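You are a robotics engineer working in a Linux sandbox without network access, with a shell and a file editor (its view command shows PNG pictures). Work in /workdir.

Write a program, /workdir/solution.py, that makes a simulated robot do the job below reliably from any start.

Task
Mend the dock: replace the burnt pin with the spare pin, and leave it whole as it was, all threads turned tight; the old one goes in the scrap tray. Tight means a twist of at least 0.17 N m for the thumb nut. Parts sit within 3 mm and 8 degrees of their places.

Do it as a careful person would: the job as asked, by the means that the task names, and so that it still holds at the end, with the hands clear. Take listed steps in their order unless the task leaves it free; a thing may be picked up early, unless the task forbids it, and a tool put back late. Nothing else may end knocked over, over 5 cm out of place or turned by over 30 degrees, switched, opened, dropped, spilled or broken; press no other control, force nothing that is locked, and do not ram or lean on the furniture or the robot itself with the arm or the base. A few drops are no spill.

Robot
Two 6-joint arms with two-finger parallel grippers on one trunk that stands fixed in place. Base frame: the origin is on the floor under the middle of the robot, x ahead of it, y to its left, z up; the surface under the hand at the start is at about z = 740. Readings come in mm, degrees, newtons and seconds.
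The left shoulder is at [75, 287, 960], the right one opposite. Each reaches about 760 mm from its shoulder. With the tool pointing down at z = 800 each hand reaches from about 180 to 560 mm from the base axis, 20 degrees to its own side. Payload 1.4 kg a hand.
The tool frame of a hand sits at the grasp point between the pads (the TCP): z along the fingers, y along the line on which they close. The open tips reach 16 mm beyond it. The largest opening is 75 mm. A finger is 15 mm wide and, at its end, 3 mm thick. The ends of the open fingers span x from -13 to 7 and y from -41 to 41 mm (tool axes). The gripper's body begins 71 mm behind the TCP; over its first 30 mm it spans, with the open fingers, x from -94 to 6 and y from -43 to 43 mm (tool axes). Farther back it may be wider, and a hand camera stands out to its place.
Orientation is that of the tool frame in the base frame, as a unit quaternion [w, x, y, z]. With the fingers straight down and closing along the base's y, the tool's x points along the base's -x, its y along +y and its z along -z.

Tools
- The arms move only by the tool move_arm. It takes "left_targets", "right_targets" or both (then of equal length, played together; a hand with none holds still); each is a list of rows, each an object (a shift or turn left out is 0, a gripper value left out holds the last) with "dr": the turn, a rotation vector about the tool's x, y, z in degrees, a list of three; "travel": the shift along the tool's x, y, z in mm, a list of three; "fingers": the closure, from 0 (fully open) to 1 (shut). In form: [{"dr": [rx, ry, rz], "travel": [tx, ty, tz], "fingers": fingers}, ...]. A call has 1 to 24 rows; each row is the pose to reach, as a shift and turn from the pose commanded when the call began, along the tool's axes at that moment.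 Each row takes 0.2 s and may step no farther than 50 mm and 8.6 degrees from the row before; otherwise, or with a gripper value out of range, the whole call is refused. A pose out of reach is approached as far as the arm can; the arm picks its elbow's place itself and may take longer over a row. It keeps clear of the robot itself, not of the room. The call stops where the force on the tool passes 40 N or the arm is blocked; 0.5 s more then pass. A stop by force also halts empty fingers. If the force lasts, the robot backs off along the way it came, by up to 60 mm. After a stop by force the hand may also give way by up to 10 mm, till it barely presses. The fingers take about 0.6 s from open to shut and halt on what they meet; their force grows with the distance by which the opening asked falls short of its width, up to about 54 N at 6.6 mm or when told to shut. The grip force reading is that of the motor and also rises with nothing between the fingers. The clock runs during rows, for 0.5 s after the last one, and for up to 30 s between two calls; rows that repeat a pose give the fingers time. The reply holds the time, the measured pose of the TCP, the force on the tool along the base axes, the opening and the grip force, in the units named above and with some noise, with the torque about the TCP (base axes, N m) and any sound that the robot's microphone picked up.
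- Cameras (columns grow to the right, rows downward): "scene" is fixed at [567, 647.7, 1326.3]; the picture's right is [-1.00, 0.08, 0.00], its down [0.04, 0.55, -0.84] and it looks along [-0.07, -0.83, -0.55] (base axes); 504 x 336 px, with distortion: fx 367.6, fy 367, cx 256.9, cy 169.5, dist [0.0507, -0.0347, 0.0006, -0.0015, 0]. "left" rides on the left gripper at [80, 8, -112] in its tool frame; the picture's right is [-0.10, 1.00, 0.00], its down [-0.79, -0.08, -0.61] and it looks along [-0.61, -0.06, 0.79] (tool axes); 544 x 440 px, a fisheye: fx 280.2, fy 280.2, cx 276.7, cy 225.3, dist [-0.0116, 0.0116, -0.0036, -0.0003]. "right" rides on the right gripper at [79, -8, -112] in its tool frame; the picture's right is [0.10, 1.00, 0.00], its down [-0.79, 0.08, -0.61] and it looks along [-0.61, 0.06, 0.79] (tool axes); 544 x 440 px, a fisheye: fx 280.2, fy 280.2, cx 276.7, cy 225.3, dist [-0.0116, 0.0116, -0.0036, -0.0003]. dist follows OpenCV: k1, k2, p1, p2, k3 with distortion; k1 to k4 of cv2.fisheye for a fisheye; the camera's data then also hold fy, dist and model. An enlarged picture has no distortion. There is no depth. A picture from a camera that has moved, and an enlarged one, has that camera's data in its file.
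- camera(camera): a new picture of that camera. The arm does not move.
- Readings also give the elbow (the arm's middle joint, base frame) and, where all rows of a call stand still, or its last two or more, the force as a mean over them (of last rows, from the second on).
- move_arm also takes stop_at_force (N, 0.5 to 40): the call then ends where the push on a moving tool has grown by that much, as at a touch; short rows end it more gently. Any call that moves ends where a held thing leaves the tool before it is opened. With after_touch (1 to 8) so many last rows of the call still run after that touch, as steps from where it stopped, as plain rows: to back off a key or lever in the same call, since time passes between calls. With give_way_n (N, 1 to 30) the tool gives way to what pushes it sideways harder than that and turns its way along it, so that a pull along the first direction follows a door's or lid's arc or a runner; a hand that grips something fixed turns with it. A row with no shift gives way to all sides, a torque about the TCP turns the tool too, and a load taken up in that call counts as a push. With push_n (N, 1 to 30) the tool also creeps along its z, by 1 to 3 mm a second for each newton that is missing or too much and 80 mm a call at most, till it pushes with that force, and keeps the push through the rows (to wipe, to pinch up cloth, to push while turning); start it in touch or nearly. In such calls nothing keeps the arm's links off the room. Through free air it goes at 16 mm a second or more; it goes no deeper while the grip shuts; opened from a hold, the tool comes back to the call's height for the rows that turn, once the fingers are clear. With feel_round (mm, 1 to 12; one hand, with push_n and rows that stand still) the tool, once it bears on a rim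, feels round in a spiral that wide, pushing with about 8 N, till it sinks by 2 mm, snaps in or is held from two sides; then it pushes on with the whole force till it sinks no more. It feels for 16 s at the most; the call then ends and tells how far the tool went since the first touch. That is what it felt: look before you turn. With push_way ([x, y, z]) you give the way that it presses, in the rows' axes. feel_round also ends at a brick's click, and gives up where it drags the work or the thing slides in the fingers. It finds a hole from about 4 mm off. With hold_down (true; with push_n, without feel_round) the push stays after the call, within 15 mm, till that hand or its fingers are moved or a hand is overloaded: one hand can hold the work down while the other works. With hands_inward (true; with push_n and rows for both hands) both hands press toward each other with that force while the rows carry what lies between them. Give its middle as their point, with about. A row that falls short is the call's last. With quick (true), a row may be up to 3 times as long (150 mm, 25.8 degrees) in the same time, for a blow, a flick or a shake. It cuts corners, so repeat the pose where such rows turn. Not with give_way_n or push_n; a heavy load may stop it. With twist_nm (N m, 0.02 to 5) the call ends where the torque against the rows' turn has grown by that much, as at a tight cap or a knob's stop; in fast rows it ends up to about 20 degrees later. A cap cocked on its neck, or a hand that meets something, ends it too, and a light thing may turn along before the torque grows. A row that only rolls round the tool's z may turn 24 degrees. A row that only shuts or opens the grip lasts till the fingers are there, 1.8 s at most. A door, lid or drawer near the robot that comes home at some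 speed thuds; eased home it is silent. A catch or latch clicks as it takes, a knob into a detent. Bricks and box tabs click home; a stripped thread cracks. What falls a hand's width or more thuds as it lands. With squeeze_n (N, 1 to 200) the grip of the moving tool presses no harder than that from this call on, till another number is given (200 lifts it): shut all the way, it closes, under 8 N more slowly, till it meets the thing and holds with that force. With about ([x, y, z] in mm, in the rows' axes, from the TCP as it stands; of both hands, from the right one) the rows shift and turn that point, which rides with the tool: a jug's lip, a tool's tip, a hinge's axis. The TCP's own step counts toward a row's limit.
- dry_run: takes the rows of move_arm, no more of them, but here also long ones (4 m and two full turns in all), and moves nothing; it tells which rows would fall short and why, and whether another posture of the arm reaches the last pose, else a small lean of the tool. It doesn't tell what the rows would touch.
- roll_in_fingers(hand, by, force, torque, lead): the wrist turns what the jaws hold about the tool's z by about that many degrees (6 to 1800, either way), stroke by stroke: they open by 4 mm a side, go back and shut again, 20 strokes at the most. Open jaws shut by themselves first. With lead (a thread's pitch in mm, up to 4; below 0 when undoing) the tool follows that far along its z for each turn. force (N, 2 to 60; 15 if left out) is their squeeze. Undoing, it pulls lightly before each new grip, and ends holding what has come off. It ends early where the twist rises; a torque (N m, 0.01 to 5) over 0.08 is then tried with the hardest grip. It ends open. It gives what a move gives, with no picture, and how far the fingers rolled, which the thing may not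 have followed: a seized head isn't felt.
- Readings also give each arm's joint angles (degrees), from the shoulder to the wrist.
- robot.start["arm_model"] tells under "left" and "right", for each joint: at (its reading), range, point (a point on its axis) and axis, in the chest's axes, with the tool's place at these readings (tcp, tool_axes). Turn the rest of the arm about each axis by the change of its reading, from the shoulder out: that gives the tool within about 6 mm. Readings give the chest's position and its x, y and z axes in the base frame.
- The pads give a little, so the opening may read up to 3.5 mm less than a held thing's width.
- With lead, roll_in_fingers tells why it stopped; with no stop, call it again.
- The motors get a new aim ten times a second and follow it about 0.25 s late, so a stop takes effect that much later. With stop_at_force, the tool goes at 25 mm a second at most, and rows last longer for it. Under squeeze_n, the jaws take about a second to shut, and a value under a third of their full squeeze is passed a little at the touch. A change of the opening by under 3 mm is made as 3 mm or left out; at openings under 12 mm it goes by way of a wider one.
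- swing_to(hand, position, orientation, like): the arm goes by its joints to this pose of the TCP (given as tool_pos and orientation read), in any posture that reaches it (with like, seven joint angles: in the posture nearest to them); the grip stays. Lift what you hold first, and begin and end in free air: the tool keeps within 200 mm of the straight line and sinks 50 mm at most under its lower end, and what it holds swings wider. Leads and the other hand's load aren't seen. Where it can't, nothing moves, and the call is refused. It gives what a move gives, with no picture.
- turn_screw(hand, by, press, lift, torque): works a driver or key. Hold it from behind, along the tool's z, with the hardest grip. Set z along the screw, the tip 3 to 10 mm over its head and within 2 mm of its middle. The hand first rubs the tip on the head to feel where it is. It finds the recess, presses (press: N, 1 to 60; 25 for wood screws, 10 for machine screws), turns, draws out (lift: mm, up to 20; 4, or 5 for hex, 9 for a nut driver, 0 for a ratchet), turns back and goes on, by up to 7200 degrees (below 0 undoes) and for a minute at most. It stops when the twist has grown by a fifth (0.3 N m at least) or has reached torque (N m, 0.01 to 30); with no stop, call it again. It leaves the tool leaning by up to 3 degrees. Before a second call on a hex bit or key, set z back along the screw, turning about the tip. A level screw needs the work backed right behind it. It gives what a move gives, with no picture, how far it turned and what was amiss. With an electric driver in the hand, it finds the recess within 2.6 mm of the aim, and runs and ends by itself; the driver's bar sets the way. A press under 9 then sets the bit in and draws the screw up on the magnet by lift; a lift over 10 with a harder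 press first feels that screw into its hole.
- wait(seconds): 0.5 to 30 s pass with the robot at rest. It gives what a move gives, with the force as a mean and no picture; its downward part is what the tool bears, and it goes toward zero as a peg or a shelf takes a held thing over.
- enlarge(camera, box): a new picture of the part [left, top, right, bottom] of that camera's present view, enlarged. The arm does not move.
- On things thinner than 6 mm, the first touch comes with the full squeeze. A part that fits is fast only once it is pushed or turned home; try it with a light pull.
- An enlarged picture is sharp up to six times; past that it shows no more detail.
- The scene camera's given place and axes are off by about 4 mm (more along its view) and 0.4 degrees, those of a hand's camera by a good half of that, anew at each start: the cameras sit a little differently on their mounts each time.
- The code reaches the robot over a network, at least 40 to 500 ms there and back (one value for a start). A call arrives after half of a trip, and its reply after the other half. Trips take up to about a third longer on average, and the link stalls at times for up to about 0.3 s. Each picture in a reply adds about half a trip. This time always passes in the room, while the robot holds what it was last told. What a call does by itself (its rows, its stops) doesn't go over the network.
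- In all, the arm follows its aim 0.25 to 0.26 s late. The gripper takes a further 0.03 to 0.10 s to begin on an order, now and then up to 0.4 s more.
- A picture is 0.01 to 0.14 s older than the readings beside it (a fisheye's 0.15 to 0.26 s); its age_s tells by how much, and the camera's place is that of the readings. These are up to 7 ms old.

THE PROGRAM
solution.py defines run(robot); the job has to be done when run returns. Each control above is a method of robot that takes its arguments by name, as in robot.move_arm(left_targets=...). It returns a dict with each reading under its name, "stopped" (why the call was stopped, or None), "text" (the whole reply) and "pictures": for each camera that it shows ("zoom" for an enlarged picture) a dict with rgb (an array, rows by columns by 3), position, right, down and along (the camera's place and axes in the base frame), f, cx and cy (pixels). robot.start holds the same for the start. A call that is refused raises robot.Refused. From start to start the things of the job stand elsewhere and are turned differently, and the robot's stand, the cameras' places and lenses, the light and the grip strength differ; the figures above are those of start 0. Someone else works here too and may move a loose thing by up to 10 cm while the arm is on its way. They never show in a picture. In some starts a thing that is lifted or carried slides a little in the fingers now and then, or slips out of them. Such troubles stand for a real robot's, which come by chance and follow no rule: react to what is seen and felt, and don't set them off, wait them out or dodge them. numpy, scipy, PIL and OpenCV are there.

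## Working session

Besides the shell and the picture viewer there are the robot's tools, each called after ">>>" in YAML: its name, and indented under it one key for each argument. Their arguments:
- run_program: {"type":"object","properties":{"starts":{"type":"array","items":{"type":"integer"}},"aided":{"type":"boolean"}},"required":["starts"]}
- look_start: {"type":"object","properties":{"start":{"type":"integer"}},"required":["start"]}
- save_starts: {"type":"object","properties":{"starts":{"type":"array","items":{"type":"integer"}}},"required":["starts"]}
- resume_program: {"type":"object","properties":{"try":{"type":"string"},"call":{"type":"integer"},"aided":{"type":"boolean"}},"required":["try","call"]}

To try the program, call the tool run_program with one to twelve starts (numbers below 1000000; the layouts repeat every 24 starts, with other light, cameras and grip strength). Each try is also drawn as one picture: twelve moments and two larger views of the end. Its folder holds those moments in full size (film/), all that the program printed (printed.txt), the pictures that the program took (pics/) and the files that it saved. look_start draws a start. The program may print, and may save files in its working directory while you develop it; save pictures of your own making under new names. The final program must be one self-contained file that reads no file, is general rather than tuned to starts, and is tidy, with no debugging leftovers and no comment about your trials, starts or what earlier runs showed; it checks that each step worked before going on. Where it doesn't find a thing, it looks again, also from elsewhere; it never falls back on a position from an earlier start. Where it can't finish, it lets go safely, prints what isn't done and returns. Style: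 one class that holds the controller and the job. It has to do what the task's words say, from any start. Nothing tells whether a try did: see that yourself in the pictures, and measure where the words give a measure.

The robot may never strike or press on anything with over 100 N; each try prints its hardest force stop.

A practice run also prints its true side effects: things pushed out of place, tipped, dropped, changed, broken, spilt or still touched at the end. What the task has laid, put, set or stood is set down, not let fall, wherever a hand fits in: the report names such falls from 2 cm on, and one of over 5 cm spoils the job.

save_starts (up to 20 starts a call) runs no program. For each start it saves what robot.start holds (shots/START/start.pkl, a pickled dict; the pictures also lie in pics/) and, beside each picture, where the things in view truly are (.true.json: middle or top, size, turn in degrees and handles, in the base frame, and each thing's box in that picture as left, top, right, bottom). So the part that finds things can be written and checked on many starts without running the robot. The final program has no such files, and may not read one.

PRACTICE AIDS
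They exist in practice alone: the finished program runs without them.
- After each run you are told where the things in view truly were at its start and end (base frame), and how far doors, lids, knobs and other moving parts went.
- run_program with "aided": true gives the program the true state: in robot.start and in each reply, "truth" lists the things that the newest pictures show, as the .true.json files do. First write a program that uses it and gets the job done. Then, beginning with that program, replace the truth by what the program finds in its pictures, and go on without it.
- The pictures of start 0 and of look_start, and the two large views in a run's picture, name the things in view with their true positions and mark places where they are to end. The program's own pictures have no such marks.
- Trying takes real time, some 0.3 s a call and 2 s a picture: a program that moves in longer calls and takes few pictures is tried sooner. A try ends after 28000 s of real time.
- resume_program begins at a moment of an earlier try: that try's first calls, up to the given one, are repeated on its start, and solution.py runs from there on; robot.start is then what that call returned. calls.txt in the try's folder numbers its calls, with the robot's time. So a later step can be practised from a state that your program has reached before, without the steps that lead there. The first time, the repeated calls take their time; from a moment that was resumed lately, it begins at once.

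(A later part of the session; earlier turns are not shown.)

```bash
cd /workdir; for s in 26 28 30 55; do echo "##### $s"; awk '/===== fit the bridge/{f=1} /===== fit the ring/{f=0} f' runs/020_start$s/printed.txt | grep -v "travel\|dock . 0.00" | sed 's/^   !!.*first touch: \(\[[^]]*\]\).*/      went \1/' | grep -v '!!' | sed 's/stopped in row.* F\[/F[/' | cut -c1-175; done
```

```text
##### 26
 257   505  812 r ===== fit the bridge
 257   505  812 r plan bridge right final cost 1.6 w48 from p[-188.6   20.9   18.9] h88 l7 to p[ 0.  -2.4 72.6] h88 l8 tilt 0 0.6s
 261   513  823 r   measure bridge 0.99/304 [-188.8   22.7    0.7   -0.2    0.1    0.1] by [-0.2 -0.4  0.4]
 265   520  829 r   lower ok 4 z [-0.4  1.8 -0.3  1. ] miss [ 0.5  0.2  1.  -0.2  0.2 -0.1] lead [ 0.3 -0.1 -1.9] F[-0.4 -0.1  0.6] T[0.02, 0.04, -0.02] w68.3
 267   523  834 r   rise 22 -> 21 True F[ 0.1  0.5 -1.3] T[0.03, -0.01, -0.01] w47.6
 271   530  850 r   load ['0.96/123'] [ 0.5 -0.1 -0.2  0.1 -0.3  0.1] at [ -0.7   1.3 109.1  -0.3   0.2   0.1]
 275   536  858 r   lower ok 4 z [ 1.8  5.7 -0.9 -2.5] miss [-1.1 -0.4 -2.5 -0.2  0.3  0.1] lead [ 1.2 -0.3  2.3] F[ 1.2  0.9 -0.1] T[-0.03, 0.02, -0.02] w47.6
 279   537  868 r   load ['0.99/438'] [-0.   0.2 -0.3 -0.1 -0.1 -0.1] at [ 0.4  0.9 88.1  0.2 -0.1  0. ]
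 285   546  880 r   press -> 15.7 z [-3.1 -2.7 -2.2 -5.  -9.6] miss [-0.7 -0.2 -9.6 -0.3  0.2 -0.1] F[1.  0.4 3.3] T[-0.17, 0.05, -0.03] w47.6
      went [-0.9, -0.3, -5.0]
 286   556  894 r   feel -4.2 F[ 0.5  0.6 -0.9] T[-0.01, -0.01, -0.03] w47.6
 289   559  902 r   press -> 5.0 z [ 0.8 -4.  -8.5] miss [-0.  -0.5 -8.5 -0.2 -0.   0.2] F[-2.  -0.5  3.2] T[-0.24, 0.0, -0.05] w47.6
      went [-0.6, -0.1, -5.1]
 290   562  907 r   feel -4.3 F[ 1.5  0.1 -0.8] T[0.01, -0.01, 0.03] w47.6
 291   563  909 r   press -> 0.0 z [-4.] miss [ 0.3 -0.  -4.   0.3 -0.   0.1] F[-2.5 -0.8  0.3] T[-0.16, 0.01, -0.02] w47.6
 291   563  909 r   insert True [-0.3 -0.1 54.  -0.3  0.  -0.1]
 296   569  919 r   measure bridge 0.99/303 [-0.1 -0.3 54.6 -0.3  0.  -0.1] by [ 0.1 -0.2  0.5]
##### 28
 262   555  904 r ===== fit the bridge
 262   555  904 r plan bridge right final cost 1.3 w48 from p[-195.4   32.8   19.5] h86 l15 to p[-0.  -3.6 73. ] h86 l15 tilt 0 0.5s
 266   563  916 r   measure bridge 0.99/302 [-195.5   36.3    0.6   -0.1    0.2    0.3] by [-0.1 -0.1  0.1]
 270   569  922 r   lower ok 4 z [ 2.3  0.5 -0.7 -0.3] miss [-0.1 -0.2 -0.3 -0.   0.1 -0.2] lead [-1.8 -0.5 -0.2] F[ 0.  -0.1 -0.1] T[-0.02, 0.04, 0.01] w68.2
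 272   573  928 r   rise 22 -> 20 True F[ 0.1  0.2 -1.6] T[0.02, 0.01, 0.01] w47.6
 275   580  940 r   dock 1 0.87/61 ok [-0.7  3.6  1.   0.1  0.   0.1] 
 276   580  943 r   load ['0.98/231'] [-0.2 -0.2  0.3  0.1 -0.1  0. ] at [ -2.1   2.7 108.3  -0.   -0.4   0.1]
 280   586  950 r   lower ok 4 z [ 1.2  2.7 -0.8  0.2] miss [ 0.2  0.6  0.2 -0.1 -0.1  0. ] lead [1.1 0.9 2. ] F[-3.3 -0.7 -1. ] T[-0.03, 0.03, -0.03] w47.6
 284   587  961 r   load ['0.98/616'] [-0.1  0.2 -0.2 -0.2 -0.1 -0.1] at [-0.2 -0.1 85.9  0.1  0.2 -0.1]
 287   593  968 r   press -> 28.0 z [-3.8 -8.9] miss [-0.5 -0.1 -8.9 -0.1  0.3 -0. ] F[-0.3 -0.2  4.2] T[-0.09, 0.07, 0.02] w47.6
      went [-0.4, 1.3, -5.6]
 288   602  984 r   feel -5.0 F[ 0.2  0.3 -1.1] T[-0.06, -0.01, 0.02] w47.6
 290   604  987 r   press -> 22.7 z [-4.5 -9.7] miss [-0.4 -2.3 -9.7 -0.3  0.4  0.1] F[-0.6 -0.8  3.5] T[0.28, 0.02, 0.05] w47.6
 292   622 1023 r   feel 0.7 F[ 1.3  0.9 -1.2] T[-0.04, 0.01, -0.01] w47.6
 296   628 1033 r   press -> 10.0 z [ 0.8 -2.3 -2.8 -6.6] miss [-0.6 -0.9 -6.6  0.1 -0.2 -0.5] F[0.6 1.3 0.7] T[-0.04, 0.03, -0.04] w47.6
      went [-0.9, 0.3, -8.5]
 297   632 1039 r   feel -9.0 F[ 0.5  1.  -0.6] T[0.04, -0.01, 0.0] w47.6
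 299   634 1043 r   press -> 0.8 z [-5.  -4.8] miss [ 0.  -0.9 -4.8  1.1  0.2 -0.2] F[0.8 1.2 2. ] T[-0.15, 0.01, -0.05] w47.6
 299   634 1043 r   insert True [ 0.   0.6 54.7 -1.1 -0.3  0.2]
 304   640 1053 r   measure bridge 0.99/296 [-0.3 -0.1 54.6 -0.2  0.1 -0.1] by [-0.4 -0.7 -0.1]
##### 30
 248   518  821 r ===== fit the bridge
 248   518  821 r plan bridge right final cost 0.4 w48 from p[-82.5 236.9  23.5] h85 l15 to p[-0.  -3.4 73. ] h85 l15 tilt 0 0.5s
 252   526  833 r   measure bridge 0.99/300 [-83.1 241.3   3.8   0.5   0.2   0.2] by [-0.5  0.9 -0.7]
 256   533  838 r   lower ok 4 z [-0.7  2.1 -0.6  1.1] miss [-0.2 -0.5  1.1 -0.1  0.2 -0.1] lead [-1.2  0.8 -3.1] F[0.3 0.  2. ] T[-0.03, 0.13, 0.0] w68.2
 258   537  844 r   rise 22 -> 16 True F[ 0.1  0.8 -2.4] T[-0.05, 0.03, 0.0] w47.6
 261   542  858 r   dock 1 0.91/58 ok [-0.5  2.4 -0.4  0.1 -0.   0.1] 
 262   542  861 r   load ['0.99/238'] [ 0.3 -0.2  0.   0.2 -0.1  0.1] at [ -4.9   0.8 101.5  -0.4   1.2  -0.2]
 266   549  870 r   lower ok 4 z [ 4.  -0.2  1.2 -1.3] miss [-0.7 -0.1 -1.3 -0.   0.  -0.1] lead [ 1.7 -0.   0.8] F[ 1.3  0.8 -1.2] T[0.0, 0.03, 0.02] w47.6
 270   551  882 r   load ['0.99/652'] [-0.1  0.2 -0.2 -0.2 -0.1 -0.1] at [ 1.3  0.6 87.6  0.   0.2  0.3]
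 275   560  896 r   lower ok 5 z [ 7.5 -0.   0.3  3.  -0.8] miss [ 0.8 -0.2 -0.8 -0.1  0.2  0.2] lead [3.1 0.4 1.9] F[-0.8  0.4 -0.8] T[0.02, -0.02, 0.0] w47.6
 279   561  906 r   load ['0.99/646'] [-0.   0.  -0.1 -0.  -0.  -0. ] at [-0.3  0.2 87.1  0.2 -0.3 -0.3]
 282   567  912 r   press -> 28.0 z [-3.2 -7.8] miss [-1.4  0.3 -7.8 -0.   0.4  0.1] F[-0.1  0.1  1.7] T[-0.22, 0.02, -0.05] w47.6
      went [-0.2, 0.6, -5.8]
 283   577  931 r   feel -4.9 F[2.4 0.3 1. ] T[0.16, 0.03, -0.01] w47.6
 285   579  934 r   press -> 21.9 z [-4.9 -8.8] miss [-1.5 -1.  -8.8 -1.1  0.1  0.4] F[-0.9 -1.1  4.3] T[0.3, 0.05, -0.06] w47.6
      went [-1.6, 1.5, -21.4]
 286   590  956 r   feel -20.9 F[ 1.   0.2 -0.7] T[-0.01, 0.03, -0.05] w47.6
 287   592  959 r   press -> 2.6 z [-6.6] miss [-0.7  0.1 -6.6  1.1  0.5  0.3] F[0.7 0.  1.5] T[-0.19, 0.06, -0.12] w47.6
 289   610  992 r   feel -1.9 F[ 1.3  0.  -1. ] T[-0.03, 0.01, 0.04] w47.6
 290   611  995 r   press -> 0.6 z [-4.6] miss [-0.8  0.6 -4.6  0.1  0.1  0.2] F[1.2 0.7 2.8] T[-0.26, 0.08, -0.04] w47.6
 290   611  995 r   insert True [ 0.9 -0.5 54.6 -0.1 -0.1 -0.2]
 295   618 1007 r   measure bridge 0.99/294 [ 0.3 -0.1 54.3 -0.2  0.   0. ] by [-0.6  0.5 -0.3]
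##### 55
 260   500  812 r ===== fit the bridge
 260   500  812 r plan bridge right final cost 1.2 w48 from p[ -79.7 -235.1   20.2] h-88 l15 to p[ 0.   3.7 73. ] h-88 l15 tilt 0 0.4s
 264   507  824 r   measure bridge 0.97/294 [ -81.1 -240.     0.6    0.4   -0.1    0.1] by [-1.4 -1.5 -0.5]
 268   514  830 r   lower ok 4 z [ 2.8  0.6 -0.3 -0.3] miss [-0.7  0.8 -0.3  0.1 -0.1  0.2] lead [-1.9 -0.5 -0.8] F[-0.9  0.8  0. ] T[0.03, 0.01, 0.03] w68.3
 270   517  836 r   rise 22 -> 19 True F[ 1.1  0.9 -1.6] T[0.03, -0.02, 0.02] w47.6
 274   523  851 r   load ['0.98/222'] [ 1.4 -0.2 -0.6  0.1 -0.6 -0. ] at [ -0.7  -0.4 106.2  -0.6   0.2   0.4]
 278   529  858 r   lower ok 4 z [ 2.7 -0.3 -0.7 -0.9] miss [ 0.5  0.6 -0.9  0.2 -0.1  0. ] lead [1.1 0.2 1.3] F[ 0.7 -0.5 -0.6] T[0.01, -0.01, 0.0] w47.6
 282   531  869 r   load ['0.99/619'] [-0.1  0.2 -0.2 -0.2 -0.2 -0.1] at [-0.3 -1.  86.9 -0.5 -0.1  0.3]
 287   539  879 r   press -> 15.7 z [-0.9  0.2 -1.6 -6.4] miss [-0.6  0.2 -6.4 -0.2  0.1  0.1] F[-1.4 -0.1  2.7] T[-0.06, 0.04, 0.02] w47.6
      went [-0.5, 1.1, -5.3]
 288   551  898 r   feel -4.8 F[ 1.5 -1.5 -1. ] T[0.01, -0.03, -0.04] w47.6
 291   555  905 r   press -> 1.7 z [ 0.2 -4.1 -5.7] miss [-0.8 -0.  -5.7 -0.3  0.1 -0. ] F[0.3 0.  0.5] T[0.21, -0.04, 0.0] w47.6
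 291   555  905 r   insert True [ 0.8  0.1 55.7  0.3 -0.1  0. ]
 296   560  915 r   measure bridge 0.96/287 [ 0.5  0.1 54.7  0.2 -0.  -0. ] by [-0.4 -0.  -1. ]
```

```bash
cd /workdir; for s in 32 33; do echo "##### $s"; awk '/===== fit the bridge/{f=1} /===== fit the ring/{f=0} f' runs/020_start$s/printed.txt | grep -v "travel\|dock . 0.00\|lower" | sed 's/^   !!.*first touch: \(\[[^]]*\]\).*/      went \1/' | grep -v '!!' | sed 's/stopped in row.* F\[/F[/' | cut -c1-150; done
```

```text
##### 32
 296   645  996 r ===== fit the bridge
 296   645  996 r plan bridge right final cost 0.7 w48 from p[-183.3   99.4   20.9] h-268 l15 to p[-0.  -3.6 73. ] h-268 l15 tilt 0 0.5s
 299   653 1005 r   dock 1 0.81/57 ok [ 2.4 -3.3 -0.9 -0.3  0.1  0. ] 
 300   653 1008 r   measure bridge 0.99/298 [-182.6  103.4    1.4   -0.1    0.4    0.1] by [ 0.7  0.5 -0.5]
 306   665 1020 r   rise 22 -> 18 True F[ 0.8 -0.5 -1.1] T[0.01, -0.01, 0.0] w47.6
 310   670 1033 r   load ['0.99/251'] [-0.5 -0.2  0.8  0.5 -0.2 -0. ] at [ -1.9   0.3 106.   -0.5   0.3  -0.1]
 318   679 1052 r   load ['0.99/643'] [-0.1  0.3 -0.2 -0.5 -0.1 -0. ] at [-0.2 -0.9 83.1  0.2  0.4  0.4]
 327   690 1075 r   load ['1.00/659'] [-0. -0.  0.  0. -0.  0.] at [ 0.6 -0.  85.4  0.3 -0.3 -0.3]
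 331   697 1083 r   press -> 27.8 z [-1.1 -4.9 -9.5] miss [-0.3  0.4 -9.5 -0.   0.1  0.1] F[1.2 0.7 5.2] T[-0.1, 0.0, -0.01] w47.6
 333   716 1112 r   feel 0.2 F[ 0.1  0.1 -1.8] T[-0.05, 0.03, -0.01] w47.6
 334   717 1114 r   press -> 30.3 z [-7.2] miss [-2.  -0.8 -7.2 -0.5  0.7  0.1] F[-1.  -2.4  0.7] T[0.08, 0.01, 0.02] w47.6
 336   736 1147 r   feel -2.8 F[ 0.7 -0.2 -0.6] T[0.01, 0.03, 0.02] w47.6
 337   737 1149 r   press -> 28.8 z [-6.3] miss [-2.2 -1.4 -6.3 -0.8  1.  -0.2] F[-0.9 -1.6 -0.4] T[0.05, -0.04, 0.0] w47.6
 339   756 1181 r   feel -1.1 F[ 0.5  0.1 -0.3] T[0.03, 0.0, 0.0] w47.6
 340   757 1183 r   press -> 29.1 z [-6.4] miss [-2.8 -1.3 -6.4 -0.9  1.1 -0. ] F[ 0.3  0.7 -0.4] T[0.03, 0.02, -0.01] w47.6
 340   757 1183 r   insert False [ 3.2  1.5 83.2  0.9 -1.1  0. ]
 341   759 1188 r   rise 23 -> 28 True F[-1.7 -0.8 -2. ] T[0.01, -0.04, -0.02] w47.6
 341   759 1188 r plan bridge right final cost 0.2 w48  to p[ 0.1 -4.8 73.7] h-268 l15 tilt 0 0.0s
 345   763 1198 r   load ['0.98/248'] [ 0.3 -0.2 -0.6  0.2  2.9  0.1] at [  1.1   0.2 113.1  -3.   -0.2  -0.3]
 353   772 1218 r   load ['1.00/627'] [-0.1  0.2 -0.1 -0.4 -0.1 -0. ] at [-2.  -1.  84.5  0.   0.5  0.4]
 367   791 1249 r   load ['0.99/656'] [-0.   0.  -0.1 -0.1  0.  -0. ] at [-0.1 -1.2 86.  -0.3  0.4 -0. ]
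 370   797 1257 r   press -> 27.8 z [-3.  -7.7] miss [-0.6 -0.1 -7.7  0.3 -0.2  0. ] F[1.1 0.8 5.3] T[-0.1, 0.03, -0.01] w47.6
 372   815 1286 r   feel 1.0 F[-0.8 -0.4 -1.4] T[0.01, 0.01, 0.02] w47.6
 374   818 1290 r   press -> 28.5 z [-4.7 -9.6] miss [-3.  -2.3 -9.6 -0.9  0.9 -0.1] F[-0.4  0.5  2.6] T[0.25, 0.06, 0.02] w47.6
 376   836 1319 r   feel 0.2 F[ 0.4  0.4 -1.2] T[0.0, -0.05, 0.0] w47.6
 377   838 1321 r   press -> 29.7 z [-6.1] miss [-4.7 -2.2 -6.1 -1.4  1.3  0.1] F[ 0.  -0.4  0.8] T[0.11, -0.01, 0.02] w47.6
 379   856 1353 r   feel -1.5 F[1.8 0.6 1. ] T[0.05, 0.0, -0.01] w47.6
 380   858 1355 r   press -> 29.1 z [-5.8] miss [-3.8 -3.1 -5.8 -1.3  0.9 -0. ] F[2.4 0.3 2.4] T[0.22, 0.02, 0.02] w47.6
 380   858 1355 r   insert False [ 4.2  3.4 83.2  1.3 -0.9  0. ]
 381   860 1359 r   rise 23 -> 25 True F[-1.5 -0.8 -1.5] T[0.0, -0.02, 0.05] w47.6
 381   860 1359 r plan bridge right final cost 0.2 w48  to p[ 0.  -5.3 72.7] h-268 l18 tilt 0 0.0s
 385   864 1368 r   load ['0.99/249'] [ 0.5 -0.3 -0.3  0.4  2.8 -0. ] at [  1.7   0.6 107.7  -2.8  -0.5  -0.3]
 393   872 1389 r   load ['0.99/574'] [-0.   0.3 -0.4 -0.3  0.  -0. ] at [-1.5  1.5 87.8 -0.2  0.4  0.2]
 402   884 1415 r   load ['0.99/645'] [ 0.  -0.   0.3 -0.  -0.1 -0. ] at [-0.1  0.2 86.1  0.1  0.2  0. ]
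 411   896 1437 r   load ['0.98/632'] [-0.   0.  -0.1 -0.  -0.  -0. ] at [-0.6  0.3 87.   0.2 -0.1  0.1]
 415   903 1446 r   press -> 28.0 z [ -3.4  -5.3 -10.1] miss [ -1.8  -0.7 -10.1   0.    0.6   0. ] F[1.3 0.2 3.1] T[-0.24, 0.01, -0.02] w47.6
 417   921 1478 r   feel 1.2 F[ 0.2 -0.1 -0.7] T[0.03, 0.0, -0.02] w47.6
 418   923 1480 r   press -> 29.8 z [-5.6] miss [-0.7 -1.1 -5.6 -1.1  0.5 -0.2] F[-0.8 -1.3 -0.4] T[0.1, -0.01, 0.01] w47.6
      went [-2.7, -0.1, -29.8]
 419   936 1502 r   feel -29.3 F[-0.1  0.3 -1. ] T[0.04, 0.0, -0.01] w47.6
 420   937 1504 r   press -> 1.9 z [-5.9] miss [ 1.6 -1.1 -5.9 -1.1  0.2 -0.3] F[-1.5 -0.4 -0.4] T[0.06, -0.03, 0.0] w47.6
 420   937 1504 r   insert True [-1.5  1.4 56.   1.1 -0.3  0.3]
 425   943 1512 r   measure bridge 0.99/274 [-0.2  0.1 54.5 -0.2 -0.1  0. ] by [ 1.4 -1.4 -1.5]
##### 33
 292   568  918 r ===== fit the bridge
 292   568  918 r plan bridge right final cost 1.2 w48 from p[ -64.7 -231.4   21. ] h-89 l15 to p[ 0.   3.6 73. ] h-89 l15 tilt 0 0.3s
 296   575  928 r   measure bridge 0.03/8 [ -85.7 -236.1    4.     1.4    0.1   21.9] by [-21.1  -1.4   2. ]
 296   575  928 r   LOSE bridge [ -64.6 -234.9    1.9    0.2   -0.1    0.4] F[-0.4  0.2  0.5] T[-0.02, 0.0, -0.02] w68.5
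 296   575  931 r   ranked bridge 161 [(0.36, [-120, -175, 51, 35, -32, -24]), (0.35, [-126, -177, 33, 42, -52, -70])]
 297   575  935 r   measure bridge 0.41/96 [-119.9 -175.2   51.6   37.9  -28.1  -23.6] by [-0.4  0.1  0.8]
 297   575  935 r   measure bridge 0.60/43 [-129.3 -173.8   49.4   36.3  -48.6  -73.1] by [-3.8  2.9 16.7]
 297   575  935 r   measure bridge 0.28/64 [-124.1 -190.5   50.6   59.8  -14.2  -28.4] by [-1.9  5.  -6.8]
 297   575  935 r   measure bridge 0.42/63 [-145.3 -223.4   -4.     0.6    9.7    0.6] by [ 3.6 -0.5  8.2]
 297   575  935 r   measure bridge 0.33/57 [-121.4 -194.5   16.4  -75.5  -23.3  144.1] by [ 0.1 -0.   0.1]
 297   575  936 r   measure bridge 0.20/30 [-133.2 -193.9   34.5   52.9   10.3  -10.9] by [ 0.7 -1.8  0.5]
Beginning anew: the bridge is not where it was.
 297   575  936 r ===== fit the bridge
 300   584  944 r   ranked bridge 154 [(0.78, [-141, -240, 3, -1, -3, 1]), (0.75, [-144, -233, 10, -2, 12, 1])]
 301   584  947 r   measure bridge 0.99/211 [-141.6 -241.3    0.9   -0.8   -0.1    1.2] by [-0.4 -1.  -1.6]
 301   584  947 r   measure bridge 0.99/211 [-141.6 -241.3    0.9   -0.8    0.3    1.2] by [ 2.5 -8.6 -8.7]
 301   584  947 r   measure bridge 0.99/211 [-141.7 -241.4    1.2    0.9   -0.8 -178.8] by [-1.2  1.5 -5.3]
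 301   584  947 r   measure bridge 0.99/211 [-141.6 -241.3    0.9   -0.8   -0.1    1.2] by [ 0.1 11.3 -1. ]
 301   584  947 r   measure bridge 0.99/211 [-141.6 -241.3    1.    -0.8    0.4    1.2] by [ 3.   0.5 -9.6]
 301   584  948 r   measure bridge 0.99/211 [-141.7 -241.4    1.2    0.7   -0.8 -178.8] by [-0.4 -7.  -6. ]
 301   584  948 r   way 1
 301   584  948 r ===== fit the bridge
 301   584  948 r plan bridge right final cost 1.3 w48 from p[-141.7 -237.7   19.9] h-88 l15 to p[ 0.   3.4 73.1] h-89 l14 tilt 0 0.4s
 305   591  957 r   measure bridge 0.97/292 [-143.5 -246.3    1.2    0.4   -0.     1. ] by [-1.8 -5.   0.2]
 311   601  967 r   rise 22 -> 18 True F[ 0.8 -0.8 -2. ] T[0.0, -0.03, -0.03] w47.5
 315   607  981 r   load ['0.98/230'] [ 1.8 -0.1 -0.1  0.1 -0.7 -0.4] at [ -1.6   2.2 106.1   0.    0.6   0.1]
 323   614  998 r   load ['0.94/617'] [-0.   0.2 -0.5 -0.2 -0.  -0.1] at [-0.2 -0.4 85.   0.1 -0.3  0.2]
 327   620 1008 r   press -> 27.7 z [ -3.9  -5.5 -10.2] miss [ -1.4   0.4 -10.2  -0.2   0.5   0. ] F[-1.3 -0.3  1.3] T[-0.04, 0.0, -0.05] w47.5
 329   638 1038 r   feel 2.0 F[-0.9 -0.5 -0.9] T[-0.02, -0.02, -0.01] w47.5
 331   640 1041 r   press -> 27.3 z [-3.  -7.6] miss [-3.2  1.2 -7.6 -0.2  0.6  0.3] F[-1.1 -1.   3.8] T[0.21, 0.04, 0.03] w47.5
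 333   659 1074 r   feel 1.4 F[ 0.1 -1.  -0.9] T[0.01, 0.02, 0.02] w47.5
 335   661 1077 r   press -> 27.2 z [-4.7 -8.5] miss [-3.6 -1.2 -8.5 -0.2  1.1  0.1] F[-3.   0.   3.5] T[0.07, 0.01, 0.02] w47.5
 337   679 1105 r   feel 1.3 F[-0.5  0.2 -1. ] T[-0.01, 0.03, -0.04] w47.5
 338   680 1107 r   press -> 28.5 z [-5.] miss [-4.8 -0.8 -5.   0.   1.1  0. ] F[ 2.3 -0.1 -0.5] T[0.05, 0.04, 0.0] w47.5
 338   680 1107 r   insert False [ 5.2  0.7 82.5 -0.  -1.1 -0. ]
 339   682 1111 r   rise 23 -> 29 True F[ 3.7  0.5 -0.1] T[-0.01, 0.02, -0.04] w47.5
 339   682 1111 r plan bridge right final cost 0.6 w48  to p[-0.1  0.6 72.6] h-90 l14 tilt 0 0.0s
 343   685 1123 r   load ['0.97/238'] [ 0.  -0.3  0.3  0.3 -0.1  0.1] at [ -1.1  -1.  104.8  -0.3   1.    0. ]
 351   692 1141 r   load ['0.94/622'] [-0.1  0.3 -0.4 -0.2 -0.1 -0.1] at [-0.9 -0.6 84.2 -0.2  0.  -0. ]
 360   702 1162 r   load ['0.94/610'] [-0.  0. -0. -0. -0. -0.] at [ 0.8  0.3 87.   0.1 -0.3 -0. ]
 363   707 1168 r   press -> 28.1 z [-2.9 -7.3] miss [-1.5 -0.1 -7.3 -0.1  0.3 -0.3] F[0.5 0.5 2.8] T[-0.27, 0.03, -0.04] w47.5
 365   725 1197 r   feel 0.6 F[-0.2  0.4 -1.1] T[0.02, 0.02, -0.02] w47.5
 366   726 1199 r   press -> 28.8 z [-5.2] miss [-2.  -0.6 -5.2 -0.1  0.6 -0.5] F[ 3.1  0.8 -0.1] T[0.04, 0.06, 0.0] w47.5
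 368   745 1229 r   feel -0.0 F[ 0.  -0.2 -1. ] T[0.0, 0.0, -0.03] w47.5
 370   747 1232 r   press -> 27.6 z [-4.6 -8.8] miss [-2.6 -0.9 -8.8 -0.2  0.8 -0.5] F[-2.3 -0.6  0.8] T[0.17, 0.05, -0.01] w47.5
 372   765 1259 r   feel 1.4 F[-0.2 -0.8 -1.1] T[-0.02, -0.01, 0.0] w47.5
 374   768 1262 r   press -> 28.1 z [-4.1 -9. ] miss [-3.5  0.6 -9.  -0.   0.5 -0.4] F[-0.1  0.1  1.9] T[0.19, 0.05, 0.01] w47.5
 374   768 1262 r   insert False [ 3.6 -0.6 82.1  0.  -0.5  0.4]
 375   770 1266 r   rise 24 -> 32 True F[-3.3  0.2 -0.8] T[-0.05, -0.02, -0.06] w47.5
 375   770 1266 r plan bridge right final cost 0.6 w48  to p[-0.2  0.6 72.5] h-89 l13 tilt 0 0.0s
 379   773 1274 r   load ['0.97/195'] [ 0.  -0.3  0.2  0.3 -0.   0.1] at [  0.1  -0.9 106.9  -0.2   1.   -0. ]
 387   781 1292 r   load ['0.94/590'] [-0.1  0.2 -0.2 -0.3 -0.2 -0.1] at [ 1.5 -0.5 87.9 -0.2 -0.5  0.2]
 396   791 1311 r   load ['0.94/618'] [ 0.   0.  -0.1 -0.  -0.  -0. ] at [ 0.1  1.1 86.6 -0.   0.1 -0.1]
 399   796 1318 r   press -> 28.0 z [-2.4 -7.4] miss [-1.8 -0.2 -7.4 -0.1  0.3 -0.2] F[ 0.3 -0.5  3.4] T[0.04, -0.02, -0.02] w47.5
 401   814 1346 r   feel 0.6 F[ 0.  -0.1 -0.6] T[0.01, 0.04, -0.03] w47.5
 403   817 1349 r   press -> 27.6 z [-4.3 -9. ] miss [-2.1  0.1 -9.  -0.2  1.  -0.1] F[-0.4 -0.2  2.6] T[0.21, 0.01, 0.02] w47.5
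 405   835 1379 r   feel 1.0 F[ 0.2  0.3 -0.3] T[-0.02, 0.02, 0.05] w47.5
 407   838 1382 r   press -> 27.8 z [-4.1 -9.2] miss [-1.8 -0.5 -9.2 -0.2  0.8 -0.4] F[0.5 0.  2.9] T[0.22, 0.04, 0.07] w47.5
 409   856 1413 r   feel 0.9 F[ 0.5 -0.8 -1.1] T[0.02, 0.03, 0.01] w47.5
 411   858 1417 r   press -> 28.3 z [-4.2 -9.6] miss [-2.6  1.2 -9.6 -0.3  0.9 -0.3] F[ 2.4 -0.8  2.5] T[0.24, 0.07, 0.04] w47.5
 411   858 1417 r   insert False [ 2.9 -1.1 82.3  0.3 -0.9  0.3]
 412   860 1420 r   rise 24 -> 25 True F[ 1.   0.1 -0.4] T[0.02, -0.02, -0.03] w47.5
 412   860 1420 r plan bridge right final cost 0.6 w48  to p[-0.2  0.5 72.4] h-89 l13 tilt 0 0.0s
 416   863 1431 r   load ['0.98/242'] [ 0.  -0.2  0.2  0.2 -0.2  0.1] at [  1.9   0.8 109.5  -0.1  -0.3  -0.1]
 424   871 1447 r   load ['0.93/599'] [-0.1  0.2 -0.2 -0.1 -0.1 -0.1] at [ 0.1  0.8 85.6 -0.2 -0.2  0.2]
 427   876 1453 r   press -> 27.7 z [-3.7 -8.2] miss [-0.7  0.3 -8.2 -0.1  0.4 -0.1] F[0.6 0.6 2.5] T[-0.29, 0.0, -0.04] w47.5
 429   894 1483 r   feel 0.5 F[-0.4 -0.4 -0.9] T[-0.03, 0.0, -0.01] w47.5
 431   897 1486 r   press -> 27.6 z [-4.6 -9.4] miss [-1.9 -0.2 -9.4 -0.4  0.6 -0.1] F[-0.8  0.4  1.1] T[0.1, 0.01, 0.07] w47.5
 433   915 1509 r   feel 0.6 F[ 0.9 -0.8 -1.2] T[0.04, 0.02, 0.01] w47.5
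 434   916 1511 r   press -> 28.4 z [-5.1] miss [-1.7  0.9 -5.1 -0.5  0.9  0. ] F[-0.1  0.2 -0.8] T[-0.01, 0.0, 0.0] w47.5
 436   934 1530 r   feel 0.2 F[-1.3 -0.1 -0.6] T[0.02, 0.01, 0.01] w47.5
 438   937 1532 r   press -> 28.0 z [-4.4 -9.4] miss [-2.6  0.2 -9.4 -0.5  0.5  0.1] F[ 1.  -0.2  2.6] T[0.22, 0.04, 0.04] w47.5
 438   937 1532 r   insert False [ 2.8 -0.1 82.   0.5 -0.5 -0.1]
 439   939 1535 r   rise 24 -> 31 True F[-0.4 -0.2 -2.4] T[0.0, 0.0, 0.04] w47.5
 439   939 1535 r plan bridge right final cost 2.9 w48  to p[ -64.3 -234.6   18.4] h-89 l13 tilt 0 0.4s
 443   945 1544 r   load ['0.95/234'] [-1.3 -0.2  0.5  0.1 -0.2  0.1] at [ -63.4 -237.7   31.5   -0.3   -0.1   -0.2]
 449   953 1551 r   press -> 1.3 z [ 0.3 -1.1  0.1 -4.7 -5.3] miss [-0.1  0.6 -5.3 -0.1  0.1  0.1] F[0.4 0.8 1.7] T[0.08, -0.01, 0.0] w47.5
 454   959 1556 r   measure bridge 0.98/300 [ -64.  -235.4    1.9    0.2   -0.2   -0.1] by [0.  0.3 0.7]
 454   959 1556 r ===== fit the bridge
 454   959 1557 r plan bridge right final cost 1.2 w48 from p[ -64.  -231.9   21. ] h-89 l15 to p[ 0.   3.6 73. ] h-89 l15 tilt 0 0.6s
 458   964 1562 r   measure bridge 0.97/297 [ -63.5 -234.5    1.7    0.2   -0.2    0. ] by [ 0.4  1.  -0.2]
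 464   974 1568 r   rise 22 -> 17 True F[ 1.2 -0.3 -1.2] T[0.02, 0.0, -0.01] w47.7
 468   979 1576 r   load ['0.98/197'] [ 0.8 -0.1  0.3  0.2 -0.4 -0.1] at [ -0.2  -1.2 105.    0.3   0.5   0.2]
 476   986 1586 r   load ['0.98/641'] [-0.1  0.2 -0.2 -0.2 -0.1 -0.1] at [-0.3 -0.4 84.1 -0.2 -0.1  0.1]
 485   996 1598 r   load ['0.98/630'] [ 0. -0.  0.  0.  0.  0.] at [ 1.1  0.4 87.1 -0.2 -0.   0.1]
 487  1000 1601 r   press -> 28.8 z [-5.4] miss [-1.1 -2.1 -5.4 -0.1  0.2 -0.1] F[3.8 1.1 1. ] T[-0.15, 0.03, 0.04] w47.7
 489  1019 1619 r   feel 0.5 F[ 0.4  0.5 -0.6] T[0.0, 0.02, -0.01] w47.7
 491  1021 1622 r   press -> 27.9 z [-3.7 -8.6] miss [-2.  -0.4 -8.6 -0.3  0.8 -0.3] F[-1.1 -0.4  3. ] T[-0.01, 0.0, -0.01] w47.7
 493  1039 1639 r   feel 1.2 F[ 0.2 -0.4 -1.3] T[0.0, 0.04, 0.02] w47.7
 495  1042 1642 r   press -> 27.9 z [-4.2 -8.7] miss [-2.5 -1.3 -8.7 -0.2  1.3 -0.1] F[ 0.5 -0.1  2.8] T[0.16, 0.04, -0.01] w47.7
 497  1060 1660 r   feel 1.8 F[-0.7 -0.5 -0.7] T[0.0, 0.03, 0.0] w47.7
 499  1062 1663 r   press -> 27.9 z [-3.8 -8.3] miss [-3.3 -0.5 -8.3 -0.2  1.  -0.2] F[-0.2  0.1  2.3] T[0.13, 0.02, 0.05] w47.7
 499  1062 1663 r   insert False [ 3.6  0.5 81.9  0.2 -1.   0.2]
 500  1064 1665 r   rise 24 -> 27 True F[ 1.6  0.8 -1.3] T[-0.01, -0.02, -0.02] w47.7
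 500  1064 1665 r plan bridge right final cost 0.6 w48  to p[-0.1  2.4 73.2] h-89 l15 tilt 0 0.0s
 504  1067 1671 r   load ['0.98/197'] [ 0.  -0.2  0.1  0.3  0.   0. ] at [ -0.6   0.1 105.1   0.1   0.7   0.2]
 504  1067 1672 r   dock 2 0.95/127 ok [-0.1  2.6 -0.2  0.1  0.   0. ] 
 512  1075 1681 r   load ['0.97/630'] [-0.1  0.2 -0.2 -0.2 -0.1 -0. ] at [ 0.4  0.2 87.2 -0.3 -0.3  0.3]
 518  1084 1689 r   press -> 15.8 z [-0.7 -0.9 -2.6 -4.4 -8.9] miss [-0.2  0.5 -8.9 -0.1  0.2 -0.1] F[1.3 0.2 2.5] T[-0.27, 0.02, -0.09] w47.7
      went [-0.4, 0.3, -10.1]
 519  1098 1702 r   feel -9.7 F[ 0.5  1.2 -0.8] T[0.02, 0.02, 0.0] w47.7
 521  1100 1704 r   press -> 3.0 z [-2.9 -7. ] miss [ 0.7 -0.4 -7.  -0.7  0.3 -0. ] F[ 0.3 -0.3  1.9] T[0.23, 0.02, 0.1] w47.7
 523  1118 1722 r   feel -2.4 F[ 0.8 -0.3 -1. ] T[0.01, -0.01, 0.01] w47.7
 524  1120 1723 r   press -> 0.6 z [-4.6] miss [ 0.5 -0.  -4.6 -0.4  0.2  0.2] F[ 2.2 -0.5 -0.5] T[0.02, 0.06, 0.04] w47.7
 524  1120 1723 r   insert True [-0.5  0.1 54.6  0.4 -0.2 -0.2]
 529  1126 1729 r   measure bridge 0.97/280 [ 0.2 -0.4 54.6  0.2 -0.4 -0.2] by [ 0.7 -0.5  0. ]
```

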